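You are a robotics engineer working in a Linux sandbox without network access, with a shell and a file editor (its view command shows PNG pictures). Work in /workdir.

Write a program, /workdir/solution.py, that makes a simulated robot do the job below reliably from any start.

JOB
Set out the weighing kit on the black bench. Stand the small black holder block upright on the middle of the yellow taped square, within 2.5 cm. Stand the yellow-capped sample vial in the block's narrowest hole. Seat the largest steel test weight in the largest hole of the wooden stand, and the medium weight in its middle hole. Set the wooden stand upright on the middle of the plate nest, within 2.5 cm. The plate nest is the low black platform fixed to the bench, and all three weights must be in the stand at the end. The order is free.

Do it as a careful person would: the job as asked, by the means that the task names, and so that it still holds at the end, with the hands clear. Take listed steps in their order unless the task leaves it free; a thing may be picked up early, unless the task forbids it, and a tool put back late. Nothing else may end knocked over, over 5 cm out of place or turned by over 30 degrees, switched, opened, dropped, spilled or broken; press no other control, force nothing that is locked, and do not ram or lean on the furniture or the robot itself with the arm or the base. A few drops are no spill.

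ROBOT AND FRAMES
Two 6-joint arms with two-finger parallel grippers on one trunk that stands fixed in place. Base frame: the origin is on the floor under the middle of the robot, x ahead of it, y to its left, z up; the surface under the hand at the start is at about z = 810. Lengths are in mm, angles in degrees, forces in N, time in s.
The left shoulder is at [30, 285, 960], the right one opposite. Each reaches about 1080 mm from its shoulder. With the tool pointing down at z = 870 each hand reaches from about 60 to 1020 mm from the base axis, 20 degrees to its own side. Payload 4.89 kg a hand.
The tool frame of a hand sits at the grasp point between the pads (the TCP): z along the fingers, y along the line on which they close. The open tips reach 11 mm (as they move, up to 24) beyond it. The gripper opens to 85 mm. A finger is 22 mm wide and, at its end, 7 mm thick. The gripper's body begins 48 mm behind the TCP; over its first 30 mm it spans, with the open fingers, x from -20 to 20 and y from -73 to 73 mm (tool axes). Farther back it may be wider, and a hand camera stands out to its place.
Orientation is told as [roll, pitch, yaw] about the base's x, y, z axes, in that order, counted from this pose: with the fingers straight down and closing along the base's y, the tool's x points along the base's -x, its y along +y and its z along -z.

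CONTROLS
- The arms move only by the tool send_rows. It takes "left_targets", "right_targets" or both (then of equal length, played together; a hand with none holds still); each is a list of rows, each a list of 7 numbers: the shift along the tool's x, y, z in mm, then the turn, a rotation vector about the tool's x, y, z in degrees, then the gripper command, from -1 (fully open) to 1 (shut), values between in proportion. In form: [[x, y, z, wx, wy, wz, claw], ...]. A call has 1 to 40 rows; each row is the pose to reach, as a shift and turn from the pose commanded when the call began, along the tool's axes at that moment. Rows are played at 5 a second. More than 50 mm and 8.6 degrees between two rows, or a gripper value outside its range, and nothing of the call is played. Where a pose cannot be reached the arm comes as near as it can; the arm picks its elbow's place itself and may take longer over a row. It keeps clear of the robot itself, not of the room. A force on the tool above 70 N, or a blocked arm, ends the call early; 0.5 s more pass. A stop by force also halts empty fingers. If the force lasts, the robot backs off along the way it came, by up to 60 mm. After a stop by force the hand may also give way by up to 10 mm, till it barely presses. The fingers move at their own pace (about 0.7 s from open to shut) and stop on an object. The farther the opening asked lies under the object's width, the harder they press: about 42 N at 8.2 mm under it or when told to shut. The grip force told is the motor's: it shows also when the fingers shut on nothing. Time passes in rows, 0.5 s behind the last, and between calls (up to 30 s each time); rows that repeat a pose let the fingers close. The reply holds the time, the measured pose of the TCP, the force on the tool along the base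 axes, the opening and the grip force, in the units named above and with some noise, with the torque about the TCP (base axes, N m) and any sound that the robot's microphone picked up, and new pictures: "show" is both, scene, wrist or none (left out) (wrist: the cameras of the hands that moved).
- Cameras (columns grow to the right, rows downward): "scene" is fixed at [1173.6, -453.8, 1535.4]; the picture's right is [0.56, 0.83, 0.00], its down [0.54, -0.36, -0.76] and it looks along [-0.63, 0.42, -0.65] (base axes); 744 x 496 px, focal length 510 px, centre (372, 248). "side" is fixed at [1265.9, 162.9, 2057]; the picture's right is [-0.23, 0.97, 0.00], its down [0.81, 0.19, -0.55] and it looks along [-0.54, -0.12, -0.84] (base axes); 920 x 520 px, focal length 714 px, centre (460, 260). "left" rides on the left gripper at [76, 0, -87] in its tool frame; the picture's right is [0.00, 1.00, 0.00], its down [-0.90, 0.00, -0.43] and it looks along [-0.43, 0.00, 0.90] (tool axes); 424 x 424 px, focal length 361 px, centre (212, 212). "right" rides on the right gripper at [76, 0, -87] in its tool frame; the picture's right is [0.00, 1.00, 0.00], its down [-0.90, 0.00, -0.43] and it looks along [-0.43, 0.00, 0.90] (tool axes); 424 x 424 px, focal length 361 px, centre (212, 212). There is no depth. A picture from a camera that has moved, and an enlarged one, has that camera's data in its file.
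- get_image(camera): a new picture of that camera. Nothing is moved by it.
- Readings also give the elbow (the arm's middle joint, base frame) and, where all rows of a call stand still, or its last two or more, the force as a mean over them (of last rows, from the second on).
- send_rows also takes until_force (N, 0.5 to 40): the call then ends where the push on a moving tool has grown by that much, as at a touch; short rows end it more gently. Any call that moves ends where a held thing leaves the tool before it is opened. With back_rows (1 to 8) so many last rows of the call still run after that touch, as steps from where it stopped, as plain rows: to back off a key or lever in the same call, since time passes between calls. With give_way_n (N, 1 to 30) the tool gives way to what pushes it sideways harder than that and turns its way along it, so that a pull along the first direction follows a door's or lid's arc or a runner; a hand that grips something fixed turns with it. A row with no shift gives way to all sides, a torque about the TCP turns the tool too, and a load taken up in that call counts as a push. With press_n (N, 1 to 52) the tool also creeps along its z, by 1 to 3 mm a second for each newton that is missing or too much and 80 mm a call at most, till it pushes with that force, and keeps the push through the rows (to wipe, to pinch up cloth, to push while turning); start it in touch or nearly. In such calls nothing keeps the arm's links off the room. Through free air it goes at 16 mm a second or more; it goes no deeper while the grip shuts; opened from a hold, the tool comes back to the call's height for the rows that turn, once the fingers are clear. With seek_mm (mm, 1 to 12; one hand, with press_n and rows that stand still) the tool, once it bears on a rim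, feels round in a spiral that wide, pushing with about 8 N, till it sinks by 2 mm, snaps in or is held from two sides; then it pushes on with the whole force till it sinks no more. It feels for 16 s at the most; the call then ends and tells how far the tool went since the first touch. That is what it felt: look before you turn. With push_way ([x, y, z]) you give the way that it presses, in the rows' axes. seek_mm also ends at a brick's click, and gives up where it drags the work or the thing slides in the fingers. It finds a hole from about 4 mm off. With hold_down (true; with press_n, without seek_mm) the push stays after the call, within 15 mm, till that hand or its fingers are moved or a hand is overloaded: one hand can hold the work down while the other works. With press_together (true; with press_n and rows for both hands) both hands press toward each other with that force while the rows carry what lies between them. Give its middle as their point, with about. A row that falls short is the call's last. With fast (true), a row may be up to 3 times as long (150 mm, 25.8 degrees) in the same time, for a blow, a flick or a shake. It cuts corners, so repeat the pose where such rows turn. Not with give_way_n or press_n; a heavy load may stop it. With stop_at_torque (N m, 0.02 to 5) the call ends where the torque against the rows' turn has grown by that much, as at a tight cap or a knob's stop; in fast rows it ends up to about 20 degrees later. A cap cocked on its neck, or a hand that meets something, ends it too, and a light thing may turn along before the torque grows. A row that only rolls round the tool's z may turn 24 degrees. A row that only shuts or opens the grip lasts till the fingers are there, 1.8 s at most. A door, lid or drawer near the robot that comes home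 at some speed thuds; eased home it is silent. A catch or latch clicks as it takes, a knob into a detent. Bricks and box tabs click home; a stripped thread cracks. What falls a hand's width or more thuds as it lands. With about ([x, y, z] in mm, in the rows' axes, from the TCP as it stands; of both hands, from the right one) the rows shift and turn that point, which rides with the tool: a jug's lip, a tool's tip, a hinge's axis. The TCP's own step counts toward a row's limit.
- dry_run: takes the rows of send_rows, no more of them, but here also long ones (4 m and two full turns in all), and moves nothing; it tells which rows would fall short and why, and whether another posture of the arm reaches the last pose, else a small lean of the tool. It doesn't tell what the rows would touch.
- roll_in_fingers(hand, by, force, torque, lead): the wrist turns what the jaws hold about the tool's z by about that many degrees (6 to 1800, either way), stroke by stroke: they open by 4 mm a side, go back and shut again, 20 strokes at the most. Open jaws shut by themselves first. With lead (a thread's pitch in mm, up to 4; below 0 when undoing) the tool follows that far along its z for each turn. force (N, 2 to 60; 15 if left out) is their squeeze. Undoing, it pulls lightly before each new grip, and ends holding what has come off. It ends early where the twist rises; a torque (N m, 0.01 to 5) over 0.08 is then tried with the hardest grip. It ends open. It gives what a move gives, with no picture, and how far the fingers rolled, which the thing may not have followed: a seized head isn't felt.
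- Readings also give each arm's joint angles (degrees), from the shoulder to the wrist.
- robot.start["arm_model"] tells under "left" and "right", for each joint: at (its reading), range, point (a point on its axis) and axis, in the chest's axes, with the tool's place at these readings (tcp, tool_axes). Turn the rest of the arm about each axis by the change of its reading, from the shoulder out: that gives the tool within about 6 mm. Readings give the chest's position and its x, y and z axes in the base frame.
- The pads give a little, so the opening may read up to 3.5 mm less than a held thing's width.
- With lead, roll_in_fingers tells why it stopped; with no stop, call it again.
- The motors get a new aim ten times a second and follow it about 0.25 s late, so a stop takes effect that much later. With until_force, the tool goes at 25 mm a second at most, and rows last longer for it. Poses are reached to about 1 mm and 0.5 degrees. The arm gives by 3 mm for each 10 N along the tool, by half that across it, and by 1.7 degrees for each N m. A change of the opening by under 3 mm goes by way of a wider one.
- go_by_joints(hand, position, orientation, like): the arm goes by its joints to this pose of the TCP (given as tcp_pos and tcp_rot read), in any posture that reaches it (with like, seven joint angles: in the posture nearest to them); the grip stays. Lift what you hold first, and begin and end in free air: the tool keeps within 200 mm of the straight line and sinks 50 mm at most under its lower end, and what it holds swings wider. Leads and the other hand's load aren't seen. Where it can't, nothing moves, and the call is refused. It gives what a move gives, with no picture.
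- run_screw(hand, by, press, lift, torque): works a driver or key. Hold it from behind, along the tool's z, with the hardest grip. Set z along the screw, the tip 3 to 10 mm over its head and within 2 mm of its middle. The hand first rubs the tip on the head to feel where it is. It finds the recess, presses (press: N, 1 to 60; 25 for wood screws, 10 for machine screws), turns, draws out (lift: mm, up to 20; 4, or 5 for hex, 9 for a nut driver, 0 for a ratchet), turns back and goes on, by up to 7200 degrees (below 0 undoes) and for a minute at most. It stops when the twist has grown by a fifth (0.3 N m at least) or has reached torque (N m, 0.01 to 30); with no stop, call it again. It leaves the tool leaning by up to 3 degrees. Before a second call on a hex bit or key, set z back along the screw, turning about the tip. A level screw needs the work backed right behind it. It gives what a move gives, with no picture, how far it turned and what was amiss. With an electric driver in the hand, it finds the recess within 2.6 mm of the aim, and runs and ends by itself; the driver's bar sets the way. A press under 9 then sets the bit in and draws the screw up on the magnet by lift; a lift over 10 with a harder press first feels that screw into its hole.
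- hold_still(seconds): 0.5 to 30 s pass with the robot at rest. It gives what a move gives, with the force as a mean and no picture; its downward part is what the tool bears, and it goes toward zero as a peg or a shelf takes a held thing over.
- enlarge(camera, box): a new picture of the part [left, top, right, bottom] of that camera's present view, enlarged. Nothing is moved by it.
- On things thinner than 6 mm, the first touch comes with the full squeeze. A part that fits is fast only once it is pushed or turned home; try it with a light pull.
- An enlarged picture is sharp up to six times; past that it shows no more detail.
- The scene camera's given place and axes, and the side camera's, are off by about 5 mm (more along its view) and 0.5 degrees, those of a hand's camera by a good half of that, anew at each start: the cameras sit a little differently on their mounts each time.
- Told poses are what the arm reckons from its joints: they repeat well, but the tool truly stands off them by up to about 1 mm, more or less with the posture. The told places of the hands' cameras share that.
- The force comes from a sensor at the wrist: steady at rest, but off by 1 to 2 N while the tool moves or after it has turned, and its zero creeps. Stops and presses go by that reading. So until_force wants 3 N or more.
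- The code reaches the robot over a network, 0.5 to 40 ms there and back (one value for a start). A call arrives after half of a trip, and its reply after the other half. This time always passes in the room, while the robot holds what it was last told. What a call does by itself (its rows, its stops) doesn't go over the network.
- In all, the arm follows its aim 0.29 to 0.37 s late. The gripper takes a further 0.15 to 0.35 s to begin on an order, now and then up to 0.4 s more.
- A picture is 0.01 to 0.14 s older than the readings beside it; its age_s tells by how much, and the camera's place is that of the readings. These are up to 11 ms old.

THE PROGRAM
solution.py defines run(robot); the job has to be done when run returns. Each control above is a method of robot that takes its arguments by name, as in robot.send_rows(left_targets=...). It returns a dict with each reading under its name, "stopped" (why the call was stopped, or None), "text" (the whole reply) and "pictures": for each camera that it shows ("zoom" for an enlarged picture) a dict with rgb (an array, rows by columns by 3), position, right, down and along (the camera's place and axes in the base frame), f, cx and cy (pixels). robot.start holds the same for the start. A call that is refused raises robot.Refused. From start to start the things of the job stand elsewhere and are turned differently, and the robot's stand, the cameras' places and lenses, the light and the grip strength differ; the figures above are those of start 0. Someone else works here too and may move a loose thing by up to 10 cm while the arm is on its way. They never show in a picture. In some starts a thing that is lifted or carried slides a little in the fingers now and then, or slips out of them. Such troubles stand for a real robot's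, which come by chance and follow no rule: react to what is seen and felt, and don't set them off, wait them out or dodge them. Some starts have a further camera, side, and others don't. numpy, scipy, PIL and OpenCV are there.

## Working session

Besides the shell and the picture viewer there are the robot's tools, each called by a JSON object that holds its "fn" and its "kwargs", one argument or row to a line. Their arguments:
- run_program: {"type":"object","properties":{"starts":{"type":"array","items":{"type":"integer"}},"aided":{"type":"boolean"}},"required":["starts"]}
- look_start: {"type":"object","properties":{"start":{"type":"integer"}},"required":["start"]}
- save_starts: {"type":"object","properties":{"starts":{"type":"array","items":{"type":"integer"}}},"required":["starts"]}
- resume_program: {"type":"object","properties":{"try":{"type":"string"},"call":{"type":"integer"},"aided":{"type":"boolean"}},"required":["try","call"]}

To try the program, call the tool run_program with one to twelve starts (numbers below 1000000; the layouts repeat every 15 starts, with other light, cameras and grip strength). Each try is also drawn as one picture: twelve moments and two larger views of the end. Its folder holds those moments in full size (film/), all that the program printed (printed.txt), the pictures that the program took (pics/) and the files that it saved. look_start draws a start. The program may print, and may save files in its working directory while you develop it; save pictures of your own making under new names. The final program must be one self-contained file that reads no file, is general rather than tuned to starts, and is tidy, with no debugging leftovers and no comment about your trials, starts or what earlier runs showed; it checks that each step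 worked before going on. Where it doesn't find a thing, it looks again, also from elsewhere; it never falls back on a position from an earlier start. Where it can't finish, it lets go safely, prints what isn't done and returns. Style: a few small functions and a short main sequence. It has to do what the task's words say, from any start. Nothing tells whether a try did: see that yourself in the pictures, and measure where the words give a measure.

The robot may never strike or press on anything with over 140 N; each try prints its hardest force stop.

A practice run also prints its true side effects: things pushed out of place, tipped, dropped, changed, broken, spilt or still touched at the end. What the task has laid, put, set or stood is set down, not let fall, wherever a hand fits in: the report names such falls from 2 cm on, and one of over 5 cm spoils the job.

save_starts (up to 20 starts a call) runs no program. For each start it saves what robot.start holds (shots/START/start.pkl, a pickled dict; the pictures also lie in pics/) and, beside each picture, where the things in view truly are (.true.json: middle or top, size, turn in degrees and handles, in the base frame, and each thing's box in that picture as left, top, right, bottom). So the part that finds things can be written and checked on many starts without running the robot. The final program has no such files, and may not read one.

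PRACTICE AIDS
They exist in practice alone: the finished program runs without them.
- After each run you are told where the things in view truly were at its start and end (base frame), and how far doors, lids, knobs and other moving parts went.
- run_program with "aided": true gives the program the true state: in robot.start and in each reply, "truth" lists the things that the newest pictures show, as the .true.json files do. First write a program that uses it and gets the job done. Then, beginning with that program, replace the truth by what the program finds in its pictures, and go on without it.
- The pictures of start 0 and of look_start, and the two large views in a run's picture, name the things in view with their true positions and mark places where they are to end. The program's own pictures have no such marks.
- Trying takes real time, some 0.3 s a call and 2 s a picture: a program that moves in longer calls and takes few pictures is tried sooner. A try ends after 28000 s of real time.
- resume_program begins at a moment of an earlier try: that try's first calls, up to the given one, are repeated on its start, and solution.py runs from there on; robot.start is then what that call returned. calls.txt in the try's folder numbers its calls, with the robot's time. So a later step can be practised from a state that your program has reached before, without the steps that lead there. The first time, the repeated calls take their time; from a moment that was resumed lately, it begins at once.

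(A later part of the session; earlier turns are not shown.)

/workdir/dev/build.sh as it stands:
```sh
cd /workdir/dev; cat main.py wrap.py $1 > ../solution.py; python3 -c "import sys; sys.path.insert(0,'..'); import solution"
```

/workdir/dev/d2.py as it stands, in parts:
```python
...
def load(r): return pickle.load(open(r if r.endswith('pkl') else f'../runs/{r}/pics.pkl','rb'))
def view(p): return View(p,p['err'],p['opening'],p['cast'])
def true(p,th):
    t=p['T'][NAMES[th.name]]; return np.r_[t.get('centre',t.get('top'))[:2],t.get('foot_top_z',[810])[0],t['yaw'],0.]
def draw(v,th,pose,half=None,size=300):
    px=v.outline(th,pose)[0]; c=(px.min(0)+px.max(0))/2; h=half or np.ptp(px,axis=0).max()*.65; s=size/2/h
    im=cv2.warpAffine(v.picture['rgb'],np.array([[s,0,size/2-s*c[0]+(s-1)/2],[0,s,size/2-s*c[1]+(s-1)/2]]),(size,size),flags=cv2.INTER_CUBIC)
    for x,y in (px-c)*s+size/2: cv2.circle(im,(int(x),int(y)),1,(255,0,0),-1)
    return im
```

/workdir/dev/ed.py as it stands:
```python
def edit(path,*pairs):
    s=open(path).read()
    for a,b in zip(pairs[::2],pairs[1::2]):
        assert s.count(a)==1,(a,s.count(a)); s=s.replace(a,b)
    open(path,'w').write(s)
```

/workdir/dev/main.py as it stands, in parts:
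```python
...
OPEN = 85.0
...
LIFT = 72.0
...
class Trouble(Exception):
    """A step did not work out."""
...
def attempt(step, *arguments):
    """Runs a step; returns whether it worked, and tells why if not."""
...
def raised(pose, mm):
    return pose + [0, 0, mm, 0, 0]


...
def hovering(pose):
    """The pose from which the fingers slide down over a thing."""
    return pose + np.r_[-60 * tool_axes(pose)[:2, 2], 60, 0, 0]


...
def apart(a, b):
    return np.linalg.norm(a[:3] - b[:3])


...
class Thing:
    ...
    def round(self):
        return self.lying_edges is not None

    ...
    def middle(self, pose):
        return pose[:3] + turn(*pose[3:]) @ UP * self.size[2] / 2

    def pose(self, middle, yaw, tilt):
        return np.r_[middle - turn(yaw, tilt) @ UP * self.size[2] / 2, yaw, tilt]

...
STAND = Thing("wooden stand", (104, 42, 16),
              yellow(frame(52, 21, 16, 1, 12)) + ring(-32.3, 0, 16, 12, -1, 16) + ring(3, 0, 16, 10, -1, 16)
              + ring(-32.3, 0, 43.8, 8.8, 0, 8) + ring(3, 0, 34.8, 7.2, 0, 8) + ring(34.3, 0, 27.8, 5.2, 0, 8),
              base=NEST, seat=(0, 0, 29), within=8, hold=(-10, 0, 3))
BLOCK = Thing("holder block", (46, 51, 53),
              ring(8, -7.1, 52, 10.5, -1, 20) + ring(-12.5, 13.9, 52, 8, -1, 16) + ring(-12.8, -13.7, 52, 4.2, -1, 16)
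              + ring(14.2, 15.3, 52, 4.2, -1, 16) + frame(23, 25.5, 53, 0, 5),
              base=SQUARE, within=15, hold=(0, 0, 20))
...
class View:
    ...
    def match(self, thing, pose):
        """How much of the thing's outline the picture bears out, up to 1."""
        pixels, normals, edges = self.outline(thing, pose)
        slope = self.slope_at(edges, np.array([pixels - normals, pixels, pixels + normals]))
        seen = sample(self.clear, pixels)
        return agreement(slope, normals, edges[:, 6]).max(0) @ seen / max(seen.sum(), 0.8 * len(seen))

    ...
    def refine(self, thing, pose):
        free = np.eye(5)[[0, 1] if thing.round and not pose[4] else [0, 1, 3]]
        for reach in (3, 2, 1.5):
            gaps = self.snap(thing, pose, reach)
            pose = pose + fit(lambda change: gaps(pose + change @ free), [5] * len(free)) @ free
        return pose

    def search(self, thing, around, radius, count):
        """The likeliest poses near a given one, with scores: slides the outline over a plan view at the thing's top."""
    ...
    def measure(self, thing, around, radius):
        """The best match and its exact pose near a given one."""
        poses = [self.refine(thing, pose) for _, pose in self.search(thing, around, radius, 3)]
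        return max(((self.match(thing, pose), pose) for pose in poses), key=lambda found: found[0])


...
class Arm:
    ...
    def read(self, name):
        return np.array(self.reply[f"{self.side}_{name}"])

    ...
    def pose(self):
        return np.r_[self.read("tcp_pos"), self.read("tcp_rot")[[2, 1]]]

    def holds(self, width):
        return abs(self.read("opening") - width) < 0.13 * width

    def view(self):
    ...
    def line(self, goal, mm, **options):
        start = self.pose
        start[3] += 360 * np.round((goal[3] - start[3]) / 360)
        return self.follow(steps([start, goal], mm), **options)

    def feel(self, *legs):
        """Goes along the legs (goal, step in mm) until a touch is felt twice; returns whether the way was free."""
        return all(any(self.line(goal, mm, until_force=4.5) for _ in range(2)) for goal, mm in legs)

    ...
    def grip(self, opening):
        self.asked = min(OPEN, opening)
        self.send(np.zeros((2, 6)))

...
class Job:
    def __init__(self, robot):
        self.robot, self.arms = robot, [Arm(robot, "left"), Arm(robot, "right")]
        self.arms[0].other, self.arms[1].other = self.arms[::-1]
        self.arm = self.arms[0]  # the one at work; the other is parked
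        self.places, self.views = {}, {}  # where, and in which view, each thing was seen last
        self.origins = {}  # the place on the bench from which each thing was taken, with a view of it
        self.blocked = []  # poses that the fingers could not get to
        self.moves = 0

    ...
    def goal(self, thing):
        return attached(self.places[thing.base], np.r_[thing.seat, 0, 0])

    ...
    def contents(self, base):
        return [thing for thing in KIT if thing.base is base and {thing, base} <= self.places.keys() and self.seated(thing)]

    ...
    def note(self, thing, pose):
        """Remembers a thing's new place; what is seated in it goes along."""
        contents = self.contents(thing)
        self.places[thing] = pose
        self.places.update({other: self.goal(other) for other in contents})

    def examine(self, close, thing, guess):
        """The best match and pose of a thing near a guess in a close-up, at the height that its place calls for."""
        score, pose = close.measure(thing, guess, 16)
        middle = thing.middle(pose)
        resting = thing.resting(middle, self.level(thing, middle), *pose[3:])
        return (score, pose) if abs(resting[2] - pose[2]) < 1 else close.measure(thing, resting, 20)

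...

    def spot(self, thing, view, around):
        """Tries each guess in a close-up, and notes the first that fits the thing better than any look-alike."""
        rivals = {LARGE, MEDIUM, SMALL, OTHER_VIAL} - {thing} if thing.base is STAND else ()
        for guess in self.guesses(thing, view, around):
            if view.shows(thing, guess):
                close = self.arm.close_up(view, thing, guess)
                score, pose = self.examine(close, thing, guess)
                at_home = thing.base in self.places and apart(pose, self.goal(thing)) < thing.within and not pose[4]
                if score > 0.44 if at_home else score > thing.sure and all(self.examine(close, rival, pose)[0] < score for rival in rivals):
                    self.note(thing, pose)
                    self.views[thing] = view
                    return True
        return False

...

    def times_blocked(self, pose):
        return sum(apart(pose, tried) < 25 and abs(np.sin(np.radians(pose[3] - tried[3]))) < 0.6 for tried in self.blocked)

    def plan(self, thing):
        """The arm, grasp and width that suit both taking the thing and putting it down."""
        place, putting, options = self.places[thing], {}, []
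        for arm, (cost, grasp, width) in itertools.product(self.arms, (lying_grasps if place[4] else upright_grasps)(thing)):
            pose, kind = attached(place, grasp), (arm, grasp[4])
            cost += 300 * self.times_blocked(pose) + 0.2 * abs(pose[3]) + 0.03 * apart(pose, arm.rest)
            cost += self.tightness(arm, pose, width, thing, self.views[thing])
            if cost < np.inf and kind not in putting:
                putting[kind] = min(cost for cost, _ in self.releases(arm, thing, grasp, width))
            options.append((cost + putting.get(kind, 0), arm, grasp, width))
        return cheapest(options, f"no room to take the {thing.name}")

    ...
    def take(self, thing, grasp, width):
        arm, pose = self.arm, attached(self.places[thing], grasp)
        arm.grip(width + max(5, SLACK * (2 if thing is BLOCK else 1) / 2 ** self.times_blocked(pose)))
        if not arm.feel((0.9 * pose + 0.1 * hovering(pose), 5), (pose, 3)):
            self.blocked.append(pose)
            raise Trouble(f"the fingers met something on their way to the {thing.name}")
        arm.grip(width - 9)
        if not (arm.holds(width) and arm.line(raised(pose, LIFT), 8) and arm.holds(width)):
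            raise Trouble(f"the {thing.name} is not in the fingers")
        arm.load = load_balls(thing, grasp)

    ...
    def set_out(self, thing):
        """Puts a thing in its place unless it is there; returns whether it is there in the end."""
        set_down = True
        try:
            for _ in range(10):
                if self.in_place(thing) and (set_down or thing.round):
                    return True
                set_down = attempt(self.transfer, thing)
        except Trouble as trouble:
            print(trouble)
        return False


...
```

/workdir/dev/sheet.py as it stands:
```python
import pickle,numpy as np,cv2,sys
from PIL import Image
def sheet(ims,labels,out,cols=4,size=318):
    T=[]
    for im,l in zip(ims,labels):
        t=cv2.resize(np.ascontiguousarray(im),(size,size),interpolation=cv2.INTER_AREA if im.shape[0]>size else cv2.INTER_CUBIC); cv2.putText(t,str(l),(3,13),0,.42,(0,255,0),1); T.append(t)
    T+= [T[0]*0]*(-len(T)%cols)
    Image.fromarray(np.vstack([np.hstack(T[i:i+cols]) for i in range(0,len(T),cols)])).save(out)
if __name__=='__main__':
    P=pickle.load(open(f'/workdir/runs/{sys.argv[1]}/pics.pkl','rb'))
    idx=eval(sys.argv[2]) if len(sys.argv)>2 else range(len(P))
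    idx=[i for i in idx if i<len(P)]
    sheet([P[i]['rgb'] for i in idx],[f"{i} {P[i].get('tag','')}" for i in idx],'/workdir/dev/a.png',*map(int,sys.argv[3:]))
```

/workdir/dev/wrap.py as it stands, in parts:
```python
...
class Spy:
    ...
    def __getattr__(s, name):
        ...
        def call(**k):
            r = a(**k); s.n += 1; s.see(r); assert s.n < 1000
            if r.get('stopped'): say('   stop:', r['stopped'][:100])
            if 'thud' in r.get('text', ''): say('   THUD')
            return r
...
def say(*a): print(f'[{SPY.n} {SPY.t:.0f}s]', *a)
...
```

View /workdir/dev/a.png

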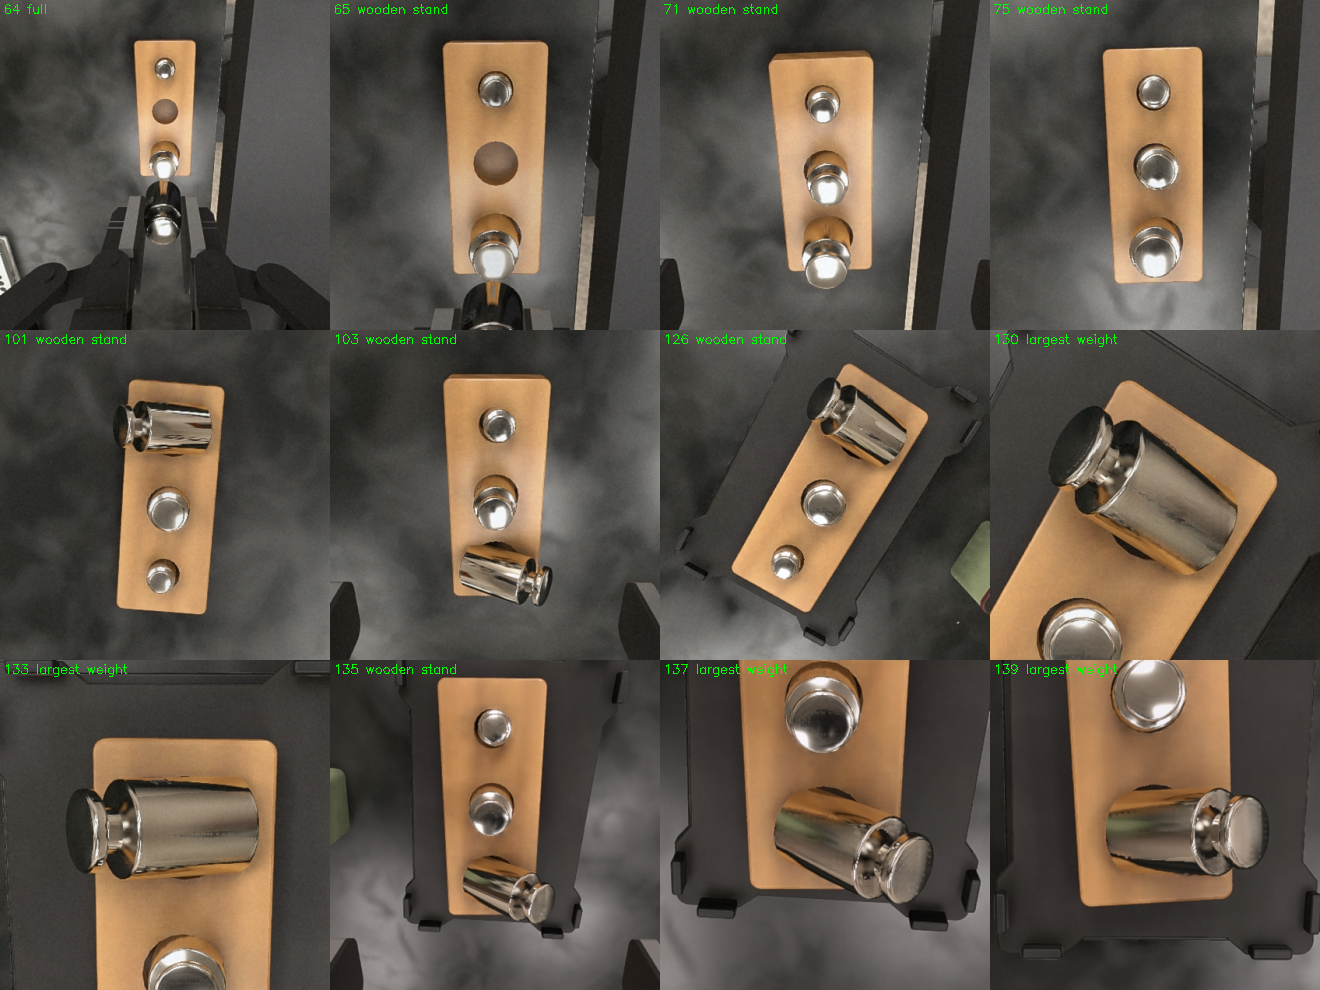

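```bash
cd /workdir; cat dev/errs.py dev/d2.py; for r in runs/02[01]_*; do echo $(basename $r) $(grep CAL $r/printed.txt | sed 's/.*CAL//' | tr -s ' '); done; cd dev; python3 errs.py '02[01]*' | tail -30
```

```text
from d2 import *
import re,sys,collections
for f in sorted(glob.glob(f'/workdir/runs/{sys.argv[1]}/printed.txt')):
    P=load(f.replace('printed.txt','pics.pkl')); last={}; E=collections.defaultdict(list)
    for l in open(f):
        m=re.search(r'pic (\d+) (.*?) (-?[\d.]+) \[(.*)\]',l)
        if m: last[m[2]]=int(m[1])
        m=re.search(r'spot (.*?) \[(.*?)\] true \[(.*?)\]',l)
        if m and m[1]!='plate nest':
            p=np.array(m[2].split(),float); t=np.array(m[3].split(),float); q=P[last[m[1]]]
            if p[4]==0 and abs(p[2]-t[2])<3: E[q['arm']].append(np.r_[(p-t)[:2],(p-t)[:3]@turn(q['pose'][3])][:4])
    print(f.split('/')[-2],end=' ')
    for a,e in sorted(E.items()): e=np.array(e); print(a,len(e),'base',e[:,:2].mean(0).round(1),'hand',e[:,2:].mean(0).round(1),'rms %.1f'%np.sqrt((e[:,:2]**2).sum(1).mean()),end=' | ')
    print()
from main import *
import pickle,glob
from sheet import sheet
np.set_printoptions(precision=2,suppress=True,linewidth=190)
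NAMES = {'largest weight': 'hundred gram test weight', 'medium weight': 'fifty gram test weight', 'small weight': 'twenty gram test weight', 'wooden stand': 'test weight stand',
         'holder block': 'vial holder block', 'sample vial': 'sample vial', 'taped square': 'yellow taped square', 'plate nest': 'plate nest'}
BY={t.name:t for t in KIT+[SQUARE,NEST]}
def load(r): return pickle.load(open(r if r.endswith('pkl') else f'../runs/{r}/pics.pkl','rb'))
def view(p): return View(p,p['err'],p['opening'],p['cast'])
def true(p,th):
    t=p['T'][NAMES[th.name]]; return np.r_[t.get('centre',t.get('top'))[:2],t.get('foot_top_z',[810])[0],t['yaw'],0.]
def draw(v,th,pose,half=None,size=300):
    px=v.outline(th,pose)[0]; c=(px.min(0)+px.max(0))/2; h=half or np.ptp(px,axis=0).max()*.65; s=size/2/h
    im=cv2.warpAffine(v.picture['rgb'],np.array([[s,0,size/2-s*c[0]+(s-1)/2],[0,s,size/2-s*c[1]+(s-1)/2]]),(size,size),flags=cv2.INTER_CUBIC)
    for x,y in (px-c)*s+size/2: cv2.circle(im,(int(x),int(y)),1,(255,0,0),-1)
    return im
020_start20 left True [-0.9 -0.5 -0.3 0. 0.1 0. ] right True [ 2.1 -3.8 1.2 -0.2 -0.1 -0. ]
020_start21 left True [ 2.9 -1.3 4.9 -0.2 -0.1 0. ] right True [-3.5 -0.5 0. 0. 0.1 -0. ]
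020_start22 left True [-0.9 -0.8 -2. -0.1 0.1 0. ] right True [-2.7 1.7 0.7 0.1 0.1 0. ]
020_start23 left True [ 1.3 -0.7 -1.7 0.1 -0.1 -0. ] right True [ 2.2 -0.6 1.4 -0. -0.1 0. ]
020_start24 left True [-1.7 2.4 1.7 -0. 0.1 0. ] right True [ 0.7 -0.6 1.1 0. -0. -0. ]
020_start9 left True [-1.9 0.5 0.4 0.1 -0. -0. ] right True [-2.9 2.9 -2.4 0.1 0.1 0. ]
021_start22 left True [-1. -0.9 -2. -0.1 0.1 0. ] right True [-2.6 1.7 0.5 0.1 0.1 -0. ]
021_start25 left True [-1.4 -2.4 -2.9 -0.1 -0. -0. ] right True [ 1.5 0.7 -0.9 -0.1 -0.1 0. ]
021_start26 left True [-0. -0. -2.6 0. -0. -0. ] right True [-1.8 2.3 -3. 0.1 0. -0. ]
021_start27 left True [ 0.6 0.9 0.4 -0.2 0. 0. ] right True [ 0.8 -1.3 -1.6 0.1 -0. 0. ]
021_start28 left True [-3.1 0.4 -0.8 0. 0.1 0. ] right True [-1.4 -0.2 -0. -0.1 0.1 0. ]
021_start29 left True [-0.9 -3.2 5.8 -0. 0. 0. ] right True [-2. 2. 0.8 0.1 0.1 0. ]
020_start20 left 31 base [-0.1  0. ] hand [-0.1  0. ] rms 0.5 | right 9 base [0.9 0.1] hand [0.4 0.6] rms 1.0 | 
020_start21 left 15 base [-0.4  0.1] hand [-0.3  0. ] rms 0.7 | right 23 base [ 0.3 -0.7] hand [0.1 0.3] rms 1.0 | 
020_start22 right 37 base [-0.3  0.8] hand [0.2 0.2] rms 1.0 | 
020_start23 left 9 base [0.8 0.9] hand [-0.8  0.2] rms 1.8 | right 29 base [ 0.6 -0.1] hand [-0.1 -0.1] rms 0.9 | 
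020_start24 left 12 base [-0.4  0.3] hand [-0.4  0. ] rms 0.7 | right 31 base [-0.6 -1.1] hand [ 0.1 -0.5] rms 1.4 | 
020_start9 left 10 base [-0.   0.1] hand [-0.1  0.1] rms 0.5 | right 35 base [-0.4 -1.1] hand [ 0.  -0.4] rms 1.3 | 
021_start22 right 40 base [-0.3  0.8] hand [-0.  0.] rms 1.3 | 
021_start25 left 15 base [-1.1 -0.1] hand [-0.2 -0.6] rms 1.2 | right 23 base [-0.1 -1.4] hand [ 0.3 -0.5] rms 1.6 | 
021_start26 left 30 base [0.1 0.4] hand [0.1 0.2] rms 0.6 | right 9 base [-1.3 -1. ] hand [-0.3  1.4] rms 1.8 | 
021_start27 left 23 base [0.1 0.6] hand [ 0.4 -0.4] rms 0.7 | right 28 base [ 0.4 -1. ] hand [-0.7 -0.5] rms 1.3 | 
021_start28 left 15 base [0.7 0.5] hand [ 0.5 -0.4] rms 0.9 | right 23 base [ 0.9 -0.7] hand [0.5 0.3] rms 1.3 | 
021_start29 left 14 base [-0.5 -0. ] hand [-0.1  0.4] rms 0.7 | right 24 base [-0.5 -0.8] hand [-0.4  0.5] rms 1.1 | 
```

```bash
cd /workdir/dev; cat > t.py <<'EOF'
from d2 import *
P=load('021_start27'); ims=[];L=[]
for i in (65,67,71,103):
    p=P[i]; v=view(p); t=true(p,STAND)
    s,q=v.measure(STAND,p['guess'],16); r=v.refine(STAND,t)
    print(i,t,s,q,v.match(STAND,r),r,[(round(float(a),2),b[:4]) for a,b in v.search(STAND,p['guess'],16,3)])
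    ims+=[draw(v,STAND,q,size=400),draw(v,STAND,r,size=400)]; L+=[f'{i} est',f'{i} true']
sheet(ims,L,'a.png',4,400)
EOF
python3 t.py
```

```text
65 [ 228. -102.  810.  -90.    0.] 0.6961582823983821 [ 228.62 -103.    810.    269.51    0.  ] 0.696849715275302 [ 228.62 -102.99  810.    -90.49    0.  ] [(0.61, array([ 228.62, -102.63,  810.  ,  270.  ])), (0.48, array([ 228.62, -102.63,  810.  ,   90.  ])), (0.2, array([ 225.15, -106.09,  810.  ,   25.  ]))]
67 [ 230. -102.  810.  -88.    0.] 0.5998098010620247 [ 230.77 -105.41  810.    271.4     0.  ] 0.641290101849421 [ 230.74 -103.19  810.    -88.67    0.  ] [(0.57, array([ 230.35, -106.46,  810.  ,  270.  ])), (0.43, array([ 230.35, -104.73,  810.  ,   90.  ])), (0.16, array([ 230.35, -106.46,  810.  ,  310.  ]))]
71 [ 230. -102.  810.  -88.    0.] 0.45748896835145253 [ 230.81 -107.05  810.    271.35    0.  ] 0.6331404805253639 [ 230.72 -103.28  810.    -88.68    0.  ] [(0.53, array([ 230.77, -107.14,  810.  ,  270.  ])), (0.41, array([ 230.77, -103.67,  810.  ,   90.  ])), (0.27, array([230.77, -95.01, 810.  ,  90.  ]))]
103 [288. -83. 810. -95.   0.] 0.5923697692401491 [288.09 -84.65 810.   265.11   0.  ] 0.5684254016499107 [288.14 -83.9  810.   -94.85   0.  ] [(0.47, array([288.47, -85.17, 810.  , 265.  ])), (0.43, array([288.47, -85.17, 810.  ,  85.  ])), (0.15, array([291.94, -90.37, 810.  , 140.  ]))]
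```

View /workdir/dev/a.png

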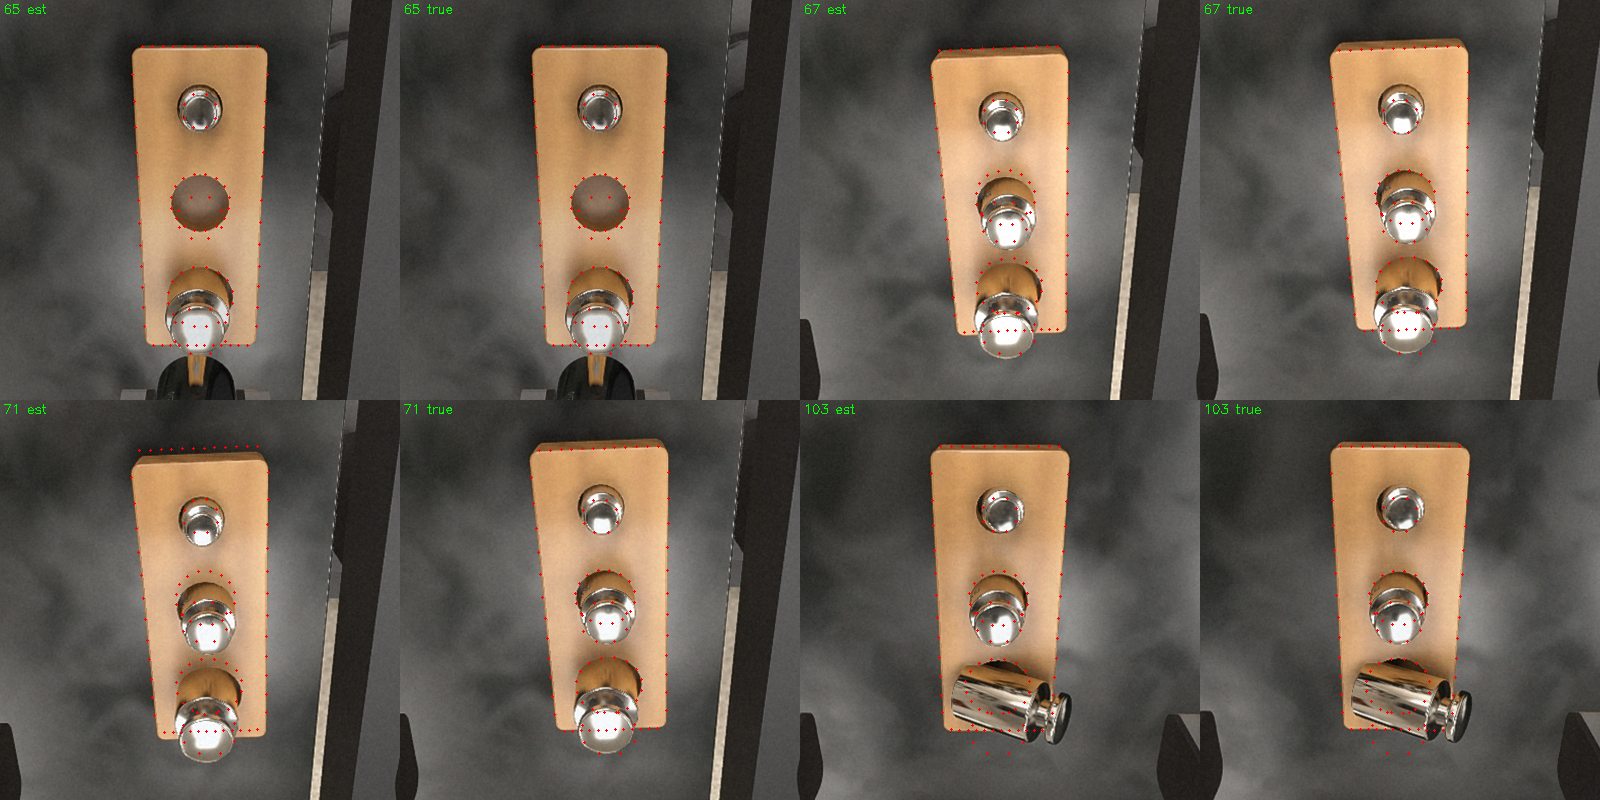

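```bash
cd /workdir/dev; cat > e.py <<'EOF'
from ed import edit
edit('main.py',
'''        poses = [self.refine(thing, pose) for _, pose in self.search(thing, around, radius, 3)]
''', '''        poses = [self.refine(thing, pose) for _, pose in self.search(thing, around, radius, 3) + [(0, around)]]
''',
'''                at_home = thing.base in self.places and apart(pose, self.goal(thing)) < thing.within and not pose[4]
                if score > 0.44 if at_home else score > thing.sure and all(self.examine(close, rival, pose)[0] < score for rival in rivals):
''', '''                if (score > 0.44 if self.expected(thing, pose) else
                        score > thing.sure and all(self.examine(close, rival, pose)[0] < score for rival in rivals)):
''',
'''    def spot(self, thing, view, around):
''', '''    def expected(self, thing, pose):
        """Whether a pose is at the thing's own seat: upright, or leaning in its hole."""
        return thing.base in self.places and apart(thing.middle(pose)[:2], self.goal(thing)[:2]) < (15 if pose[4] else thing.within)

    def spot(self, thing, view, around):
''',
'''        return abs(self.read("opening") - width) < 0.13 * width
''', '''        return 0.85 < self.read("opening") / width < 1.3
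''',
'''        if not arm.feel((0.9 * pose + 0.1 * hovering(pose), 5), (pose, 3)):
            self.blocked.append(pose)
            raise Trouble(f"the fingers met something on their way to the {thing.name}")
        arm.grip(width - 9)
        if not (arm.holds(width) and arm.line(raised(pose, LIFT), 8) and arm.holds(width)):
            raise Trouble(f"the {thing.name} is not in the fingers")
''', '''        if arm.feel((0.9 * pose + 0.1 * hovering(pose), 5), (pose, 3)):
            arm.grip(width - 9)
        if not arm.holds(width):
            self.misses.append(pose)
            raise Trouble(f"the fingers did not get hold of the {thing.name}")
        if not (arm.line(raised(pose, LIFT), 8) and arm.holds(width)):
            raise Trouble(f"the {thing.name} was not lifted")
''',
'''        return 0.85 < self.read("opening") / width < 1.3
''', '''        return self.asked < width and 0.85 < self.read("opening") / width < 1.3
''',
'''self.blocked = []  # poses that the fingers could not get to''', '''self.misses = []  # poses at which the fingers were blocked or shut on nothing''',
'''    def times_blocked(self, pose):''', '''    def times_missed(self, pose):''',
'''for tried in self.blocked)''', '''for tried in self.misses)''',
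'''300 * self.times_blocked(pose)''', '''300 * self.times_missed(pose)''',
'''2 ** self.times_blocked(pose)''', '''2 ** self.times_missed(pose)''',
'''                set_down = attempt(self.transfer, thing)
''', '''                contents = self.contents(thing)
                set_down = attempt(self.transfer, thing)
                for other in [] if set_down else contents:
                    self.set_out(other)
''')
EOF
python3 e.py
cat > drop.py <<'EOF'

# ======== recovery test: opens the fingers at some moment of a carry, twice for each thing
DROPPED = []; DUE = [None, None]
_take = Job.take
def take(j, t, g, w):
    rng = np.random.default_rng(int(abs(j.arm.pose[0]) * 1000 + SPY.n))
    DUE[:] = (t, rng.integers(6, 26)) if DROPPED.count(t) < (3 if t in (STAND, BLOCK) else 2) else (None, None)
    _take(j, t, g, w)
Job.take = take
_send = Arm.send
def send(a, moves, **k):
    t, due = DUE
    if t and not k and a.asked < t.size[1] and np.abs(moves).max() > 0 and len(moves) > 3:
        if due < len(moves):
            moves = moves[:due + 4]; rows = np.c_[moves, np.full(len(moves), 1 - 2 * a.asked / OPEN)]
            a.asked = a.read('opening') + 6; rows[due:, 6] = 1 - 2 * a.asked / OPEN
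            a.reply = a.robot.send_rows(**{f'{a.side}_targets': rows.tolist()})
            DROPPED.append(t); DUE[0] = None; a.reply['stopped'] = 'test drop'
            a.robot.hold_still(seconds=1); say('DROP', t.name, a.pose, 'true', SPY.true(t))
            return
        DUE[1] -= len(moves)
    _send(a, moves, **k)
Arm.send = send
EOF
sed -i 's/s.n < 1000/s.n < 1400/' wrap.py; sh build.sh drop.py; grep -n "def set_out" -A18 main.py
```

```text
861:    def set_out(self, thing):
862-        """Puts a thing in its place unless it is there; returns whether it is there in the end."""
863-        set_down = True
864-        try:
865-            for _ in range(10):
866-                if self.in_place(thing) and (set_down or thing.round):
867-                    return True
868-                contents = self.contents(thing)
869-                set_down = attempt(self.transfer, thing)
870-                for other in [] if set_down else contents:
871-                    self.set_out(other)
872-        except Trouble as trouble:
873-            print(trouble)
874-        return False
875-
876-
877-def load_balls(thing, grasp):
878-    """Balls in the tool's frame that cover a held thing's foot, even if it slides down in the fingers."""
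879-    length, width, _ = np.maximum(0, np.divide(thing.size, 2) - 8)
```

{"fn": "run_program", "kwargs": {
  "starts": [30,31,32,33,34,35],
  "aided": true
}}

```text
start 30: the program ran to its end; ended at 2310 s after 1253 calls; force stops 0; side effects: weight stand was dropped, not set down; vial block was dropped, not set down; vial holder block was let fall 6 cm into its place; test weight stand was let fall 6 cm into its place; picture: runs/022_start30/film.png
truly, at the start (base frame, mm): vial holder block middle [918.0, -108.0, 836.0], turned 175.0 degrees; yellow taped square top [492.0, -60.0, 810.0], turned -90.0 degrees; sample vial middle [503.0, -148.0, 833.0], turned -125.0 degrees; holder block narrow hole top [929.0, -123.0, 835.0], turned 175.0 degrees; hundred gram test weight middle [427.0, -66.0, 829.0], turned 64.0 degrees; 100 gram hole of the stand top [244.0, 50.0, 816.0], turned -90.0 degrees; fifty gram test weight middle [266.0, 254.0, 825.0], turned -52.0 degrees; 50 gram hole of the stand top [244.0, 15.0, 816.0], turned -90.0 degrees; test weight stand middle [244.0, 18.0, 818.0], turned -90.0 degrees; plate nest top [734.0, 104.0, 839.0], turned -90.0 degrees; sample vial middle [400.0, 270.0, 836.0], turned -71.0 degrees; sample vial middle [400.0, 310.0, 836.0], turned -102.0 degrees; vial rack middle [370.0, 260.0, 824.0], turned -90.0 degrees; sample vial middle [340.0, 310.0, 836.0], turned -104.0 degrees; microplate lid middle [357.0, 90.0, 823.0], turned -90.0 degrees; clamp valve middle [655.0, 418.0, 862.0], turned to 0.0 degrees (shut 0.0, open 90.0)
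truly, at the end (base frame, mm): vial holder block middle [492.0, -60.0, 836.0], turned -135.0 degrees; yellow taped square top [492.0, -60.0, 810.0], turned -90.0 degrees; sample vial middle [511.0, -61.0, 858.0], turned -107.0 degrees; holder block narrow hole top [511.0, -61.0, 835.0], turned -135.0 degrees; hundred gram test weight middle [358.0, 67.0, 851.0], turned 101.0 degrees; 100 gram hole of the stand top [357.0, 67.0, 831.0], turned -92.0 degrees; fifty gram test weight middle [355.0, 32.0, 847.0], turned -81.0 degrees; 50 gram hole of the stand top [356.0, 32.0, 831.0], turned -92.0 degrees; test weight stand middle [356.0, 35.0, 833.0], turned -92.0 degrees; plate nest top [734.0, 104.0, 839.0], turned -90.0 degrees
truly, parts that move: clamp valve turns from 0 (shut) to 90 (open) degrees: 0 at the start, 0 to 0 on the way, 0 at the end; front clamp jaw slides from -1 (shut) to 3 (open) mm: -1.1 at the start, -1.1 to -1.1 on the way, -1.1 at the end; rear clamp jaw slides from -1 (shut) to 3 (open) mm: -1.1 at the start, -1.1 to -1.1 on the way, -1.1 at the end; emergency stop slides from 0 (shut) to 6 (open) mm: 0 at the start, 0 to 0 on the way, 0 at the end; balance calibrate key slides from 0 (shut) to 2 (open) mm: -0 at the start, -0 to -0 on the way, -0 at the end; balance tare key slides from 0 (shut) to 2 (open) mm: -0 at the start, -0 to -0 on the way, -0 at the end; balance power key slides from 0 (shut) to 2 (open) mm: -0 at the start, -0 to -0 on the way, -0 at the end; air pump switch turns from 0 (shut) to 90 (open) degrees: 0 at the start, 0 to 0 on the way, 0 at the end

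start 31: the program ran to its end; ended at 915 s after 570 calls; force stops 0; side effects: none; picture: runs/022_start31/film.png
truly, at the start (base frame, mm): vial holder block middle [864.0, -151.0, 836.0], turned 40.0 degrees; yellow taped square top [492.0, -10.0, 810.0], turned -90.0 degrees; sample vial middle [499.0, -196.0, 833.0], turned -36.0 degrees; holder block narrow hole top [846.0, -149.0, 835.0], turned 40.0 degrees; hundred gram test weight middle [425.0, -70.0, 829.0], turned -21.0 degrees; 100 gram hole of the stand top [272.0, 24.0, 816.0], turned -90.0 degrees; fifty gram test weight middle [351.0, 152.0, 825.0], turned 88.0 degrees; 50 gram hole of the stand top [272.0, -11.0, 816.0], turned -90.0 degrees; test weight stand middle [272.0, -8.0, 818.0], turned -90.0 degrees; plate nest top [735.0, 153.0, 839.0], turned -90.0 degrees; sample vial middle [535.0, 291.0, 836.0], turned -71.0 degrees; vial rack middle [505.0, 281.0, 824.0], turned -90.0 degrees; sample vial middle [535.0, 331.0, 836.0], turned -102.0 degrees; microplate lid middle [492.0, 111.0, 823.0], turned -90.0 degrees; microplate middle [492.0, 111.0, 817.0], turned -90.0 degrees; sample vial middle [475.0, 331.0, 836.0], turned -104.0 degrees
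truly, at the end (base frame, mm): vial holder block middle [493.0, -11.0, 836.0], turned 30.0 degrees; yellow taped square top [492.0, -10.0, 810.0], turned -90.0 degrees; sample vial middle [475.0, -5.0, 858.0], turned -161.0 degrees; holder block narrow hole top [475.0, -6.0, 835.0], turned 30.0 degrees; hundred gram test weight middle [735.0, 183.0, 864.0], turned -123.0 degrees; 100 gram hole of the stand top [736.0, 183.0, 845.0], turned -90.0 degrees; fifty gram test weight middle [736.0, 148.0, 860.0], turned 130.0 degrees; 50 gram hole of the stand top [736.0, 148.0, 845.0], turned -90.0 degrees; test weight stand middle [736.0, 151.0, 847.0], turned -90.0 degrees; plate nest top [735.0, 153.0, 839.0], turned -90.0 degrees
truly, parts that move: front clamp jaw slides from -1 (shut) to 3 (open) mm: -1.1 at the start, -1.1 to -1.1 on the way, -1.1 at the end; rear clamp jaw slides from -1 (shut) to 3 (open) mm: -1.1 at the start, -1.1 to -1.1 on the way, -1.1 at the end; emergency stop slides from 0 (shut) to 6 (open) mm: 0 at the start, 0 to 0 on the way, 0 at the end

start 32: the program ran to its end; ended at 2120 s after 1302 calls; force stops 0; side effects: weight stand was dropped, not set down; vial holder block was let fall 4 cm into its place; test weight stand was let fall 7 cm into its place; picture: runs/022_start32/film.png
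truly, at the start (base frame, mm): vial holder block middle [819.0, 8.0, 836.0], turned -56.0 degrees; yellow taped square top [492.0, 40.0, 810.0], turned -90.0 degrees; sample vial middle [284.0, -244.0, 833.0], turned 163.0 degrees; holder block narrow hole top [823.0, 26.0, 835.0], turned -56.0 degrees; hundred gram test weight middle [429.0, -1.0, 829.0], turned 160.0 degrees; 100 gram hole of the stand top [253.0, 97.0, 816.0], turned -90.0 degrees; fifty gram test weight middle [262.0, 246.0, 825.0], turned 141.0 degrees; 50 gram hole of the stand top [253.0, 62.0, 816.0], turned -90.0 degrees; test weight stand middle [253.0, 65.0, 818.0], turned -90.0 degrees; plate nest top [735.0, 203.0, 839.0], turned -90.0 degrees; emergency stop middle [731.0, 515.0, 899.0], slid to 0.0 (shut 0.0, open 6.0); glass vial middle [851.0, 213.0, 962.0], turned -60.0 degrees; front clamp jaw middle [830.0, 213.0, 925.0], slid to -1.1 (shut -1.0, open 3.0); clamp valve middle [655.0, 518.0, 862.0], turned to 0.0 degrees (shut 0.0, open 90.0); rear clamp jaw middle [873.0, 213.0, 925.0], slid to -1.1 (shut -1.0, open 3.0); vial clamp module middle [858.0, 213.0, 875.0], turned -90.0 degrees
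truly, at the end (base frame, mm): vial holder block middle [492.0, 39.0, 836.0], turned -29.0 degrees; yellow taped square top [492.0, 40.0, 810.0], turned -90.0 degrees; sample vial middle [487.0, 57.0, 858.0], turned -168.0 degrees; holder block narrow hole top [487.0, 57.0, 835.0], turned -29.0 degrees; hundred gram test weight middle [407.0, 128.0, 849.0], turned 118.0 degrees; 100 gram hole of the stand top [409.0, 133.0, 830.0], turned -96.0 degrees; fifty gram test weight middle [404.0, 95.0, 839.0], turned 50.0 degrees; 50 gram hole of the stand top [405.0, 98.0, 824.0], turned -96.0 degrees; test weight stand middle [405.0, 101.0, 827.0], turned -96.0 degrees; plate nest top [735.0, 203.0, 839.0], turned -90.0 degrees
truly, parts that move: emergency stop slides from 0 (shut) to 6 (open) mm: 0 at the start, 0 to 0 on the way, 0 at the end; front clamp jaw slides from -1 (shut) to 3 (open) mm: -1.1 at the start, -1.1 to -1.1 on the way, -1.1 at the end; clamp valve turns from 0 (shut) to 90 (open) degrees: 0 at the start, 0 to 0 on the way, 0 at the end; rear clamp jaw slides from -1 (shut) to 3 (open) mm: -1.1 at the start, -1.1 to -1.1 on the way, -1.1 at the end; air pump switch turns from 0 (shut) to 90 (open) degrees: 0 at the start, 0 to 0 on the way, 0 at the end; shaker heat dial turns from -60 (shut) to 60 (open) degrees: -60 at the start, -60 to -60 on the way, -60 at the end; shaker run key slides from 0 (shut) to 2 (open) mm: -0 at the start, -0 to -0 on the way, -0 at the end

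start 33: the program ran to its end; ended at 817 s after 980 calls; force stops 0; side effects: weight stand was dropped, not set down; vial block was dropped, not set down; vial holder block was let fall 6 cm into its place; test weight stand was let fall 9 cm into its place; picture: runs/022_start33/film.png
truly, at the start (base frame, mm): vial holder block middle [787.0, -50.0, 836.0], turned -167.0 degrees; yellow taped square top [492.0, 40.0, 810.0], turned -90.0 degrees; sample vial middle [452.0, -78.0, 833.0], turned -65.0 degrees; holder block narrow hole top [802.0, -60.0, 835.0], turned -167.0 degrees; hundred gram test weight middle [317.0, -164.0, 829.0], turned -162.0 degrees; 100 gram hole of the stand top [279.0, 19.0, 816.0], turned -90.0 degrees; fifty gram test weight middle [258.0, 205.0, 825.0], turned -62.0 degrees; 50 gram hole of the stand top [279.0, -16.0, 816.0], turned -90.0 degrees; test weight stand middle [279.0, -13.0, 818.0], turned -90.0 degrees; plate nest top [735.0, 203.0, 839.0], turned -90.0 degrees; microplate lid middle [408.0, 190.0, 823.0], turned -90.0 degrees; microplate middle [408.0, 190.0, 817.0], turned -90.0 degrees; sample vial middle [451.0, 370.0, 836.0], turned -71.0 degrees; vial rack middle [421.0, 360.0, 824.0], turned -90.0 degrees; sample vial middle [451.0, 410.0, 836.0], turned -102.0 degrees; front clamp jaw middle [830.0, 213.0, 925.0], slid to -1.1 (shut -1.0, open 3.0)
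truly, at the end (base frame, mm): vial holder block middle [494.0, 41.0, 836.0], turned -136.0 degrees; yellow taped square top [492.0, 40.0, 810.0], turned -90.0 degrees; sample vial middle [512.0, 40.0, 858.0], turned -64.0 degrees; holder block narrow hole top [512.0, 40.0, 835.0], turned -136.0 degrees; hundred gram test weight middle [657.0, 193.0, 837.0], turned -40.0 degrees; 100 gram hole of the stand top [658.0, 202.0, 816.0], turned -83.0 degrees; fifty gram test weight middle [661.0, 166.0, 831.0], turned 42.0 degrees; 50 gram hole of the stand top [662.0, 167.0, 816.0], turned -83.0 degrees; test weight stand middle [662.0, 170.0, 818.0], turned -83.0 degrees; plate nest top [735.0, 203.0, 839.0], turned -90.0 degrees
truly, parts that move: front clamp jaw slides from -1 (shut) to 3 (open) mm: -1.1 at the start, -1.1 to -1.1 on the way, -1.1 at the end; rear clamp jaw slides from -1 (shut) to 3 (open) mm: -1.1 at the start, -1.1 to -1.1 on the way, -1.1 at the end; emergency stop slides from 0 (shut) to 6 (open) mm: 0 at the start, 0 to 0 on the way, 0 at the end; balance calibrate key slides from 0 (shut) to 2 (open) mm: -0 at the start, -0 to -0 on the way, -0 at the end; balance tare key slides from 0 (shut) to 2 (open) mm: -0 at the start, -0 to -0 on the way, -0 at the end

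start 34: the program ran to its end; ended at 2216 s after 1400 calls; force stops 0; side effects: vial block tipped; weight stand tipped; weight tipped; weight was pushed out of place; vial block was dropped, not set down; weight stand was dropped, not set down; picture: runs/022_start34/film.png
truly, at the start (base frame, mm): vial holder block middle [944.0, -114.0, 836.0], turned 139.0 degrees; yellow taped square top [492.0, 90.0, 810.0], turned -90.0 degrees; sample vial middle [448.0, -286.0, 833.0], turned -127.0 degrees; holder block narrow hole top [944.0, -132.0, 835.0], turned 139.0 degrees; hundred gram test weight middle [372.0, -2.0, 829.0], turned -79.0 degrees; 100 gram hole of the stand top [314.0, 117.0, 816.0], turned -90.0 degrees; fifty gram test weight middle [228.0, 175.0, 825.0], turned -32.0 degrees; 50 gram hole of the stand top [314.0, 82.0, 816.0], turned -90.0 degrees; test weight stand middle [314.0, 85.0, 818.0], turned -90.0 degrees; plate nest top [734.0, 254.0, 839.0], turned -90.0 degrees; microplate lid middle [412.0, 240.0, 823.0], turned -90.0 degrees; microplate middle [412.0, 240.0, 817.0], turned -90.0 degrees; glass vial middle [851.0, 263.0, 962.0], turned -60.0 degrees; front clamp jaw middle [830.0, 263.0, 925.0], slid to -1.1 (shut -1.0, open 3.0); sample vial middle [455.0, 420.0, 836.0], turned -71.0 degrees; vial rack middle [425.0, 410.0, 824.0], turned -90.0 degrees
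truly, at the end (base frame, mm): vial holder block middle [787.0, 21.0, 833.0], turned -144.0 degrees; yellow taped square top [492.0, 90.0, 810.0], turned -90.0 degrees; sample vial middle [640.0, 474.0, 817.0], turned -176.0 degrees; holder block narrow hole top [782.0, 9.0, 845.0], turned -144.0 degrees; hundred gram test weight middle [625.0, 292.0, 821.0], turned 87.0 degrees; 100 gram hole of the stand top [666.0, 279.0, 831.0], turned -107.0 degrees; fifty gram test weight middle [633.0, 252.0, 824.0], turned 79.0 degrees; 50 gram hole of the stand top [656.0, 245.0, 831.0], turned -107.0 degrees; test weight stand middle [655.0, 249.0, 831.0], turned -107.0 degrees; plate nest top [734.0, 254.0, 839.0], turned -90.0 degrees; twenty gram test weight middle [564.0, 216.0, 817.0], turned 77.0 degrees; microplate lid middle [412.0, 240.0, 823.0], turned -90.0 degrees; microplate middle [412.0, 240.0, 817.0], turned -90.0 degrees
truly, parts that move: front clamp jaw slides from -1 (shut) to 3 (open) mm: -1.1 at the start, -1.1 to -1.1 on the way, -1.1 at the end; rear clamp jaw slides from -1 (shut) to 3 (open) mm: -1.1 at the start, -1.1 to -1.1 on the way, -1.1 at the end; emergency stop slides from 0 (shut) to 6 (open) mm: 0 at the start, 0 to 0 on the way, 0 at the end; clamp valve turns from 0 (shut) to 90 (open) degrees: 0 at the start, 0 to 0 on the way, 0 at the end; balance calibrate key slides from 0 (shut) to 2 (open) mm: -0 at the start, -0 to -0 on the way, -0 at the end; balance tare key slides from 0 (shut) to 2 (open) mm: -0 at the start, -0 to -0 on the way, -0 at the end; air pump switch turns from 0 (shut) to 90 (open) degrees: 0 at the start, 0 to 0 on the way, 0 at the end; shaker heat dial turns from -60 (shut) to 60 (open) degrees: -60 at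 the start, -60 to -60 on the way, -60 at the end

start 35: the program ran to its end; ended at 697 s after 468 calls; force stops 0; side effects: none; picture: runs/022_start35/film.png
truly, at the start (base frame, mm): vial holder block middle [1027.0, 44.0, 836.0], turned 147.0 degrees; yellow taped square top [492.0, 190.0, 810.0], turned -90.0 degrees; sample vial middle [498.0, -83.0, 833.0], turned -51.0 degrees; holder block narrow hole top [1030.0, 26.0, 835.0], turned 147.0 degrees; hundred gram test weight middle [497.0, -20.0, 829.0], turned -157.0 degrees; 100 gram hole of the stand top [368.0, 180.0, 816.0], turned -90.0 degrees; fifty gram test weight middle [329.0, 228.0, 825.0], turned -17.0 degrees; 50 gram hole of the stand top [368.0, 145.0, 816.0], turned -90.0 degrees; test weight stand middle [368.0, 148.0, 818.0], turned -90.0 degrees; plate nest top [734.0, 354.0, 839.0], turned -90.0 degrees; front clamp jaw middle [830.0, 363.0, 925.0], slid to -1.1 (shut -1.0, open 3.0); glass vial middle [851.0, 363.0, 962.0], turned -60.0 degrees; rear clamp jaw middle [873.0, 363.0, 925.0], slid to -1.1 (shut -1.0, open 3.0); sample vial middle [535.0, 494.0, 836.0], turned -71.0 degrees; vial clamp module middle [858.0, 363.0, 875.0], turned -90.0 degrees; sample vial middle [535.0, 534.0, 836.0], turned -102.0 degrees
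truly, at the end (base frame, mm): vial holder block middle [493.0, 189.0, 836.0], turned 135.0 degrees; yellow taped square top [492.0, 190.0, 810.0], turned -90.0 degrees; sample vial middle [493.0, 171.0, 858.0], turned -74.0 degrees; holder block narrow hole top [493.0, 171.0, 835.0], turned 135.0 degrees; hundred gram test weight middle [737.0, 385.0, 864.0], turned 12.0 degrees; 100 gram hole of the stand top [737.0, 384.0, 845.0], turned -91.0 degrees; fifty gram test weight middle [737.0, 349.0, 860.0], turned -54.0 degrees; 50 gram hole of the stand top [736.0, 349.0, 845.0], turned -91.0 degrees; test weight stand middle [736.0, 352.0, 847.0], turned -91.0 degrees; plate nest top [734.0, 354.0, 839.0], turned -90.0 degrees
truly, parts that move: front clamp jaw slides from -1 (shut) to 3 (open) mm: -1.1 at the start, -1.1 to -1.1 on the way, -1.1 at the end; rear clamp jaw slides from -1 (shut) to 3 (open) mm: -1.1 at the start, -1.1 to -1.1 on the way, -1.1 at the end; emergency stop slides from 0 (shut) to 6 (open) mm: 0 at the start, 0 to 0 on the way, 0 at the end; balance calibrate key slides from 0 (shut) to 2 (open) mm: -0 at the start, -0 to -0 on the way, -0 at the end; balance tare key slides from 0 (shut) to 2 (open) mm: -0 at the start, -0 to -0 on the way, -0 at the end
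```

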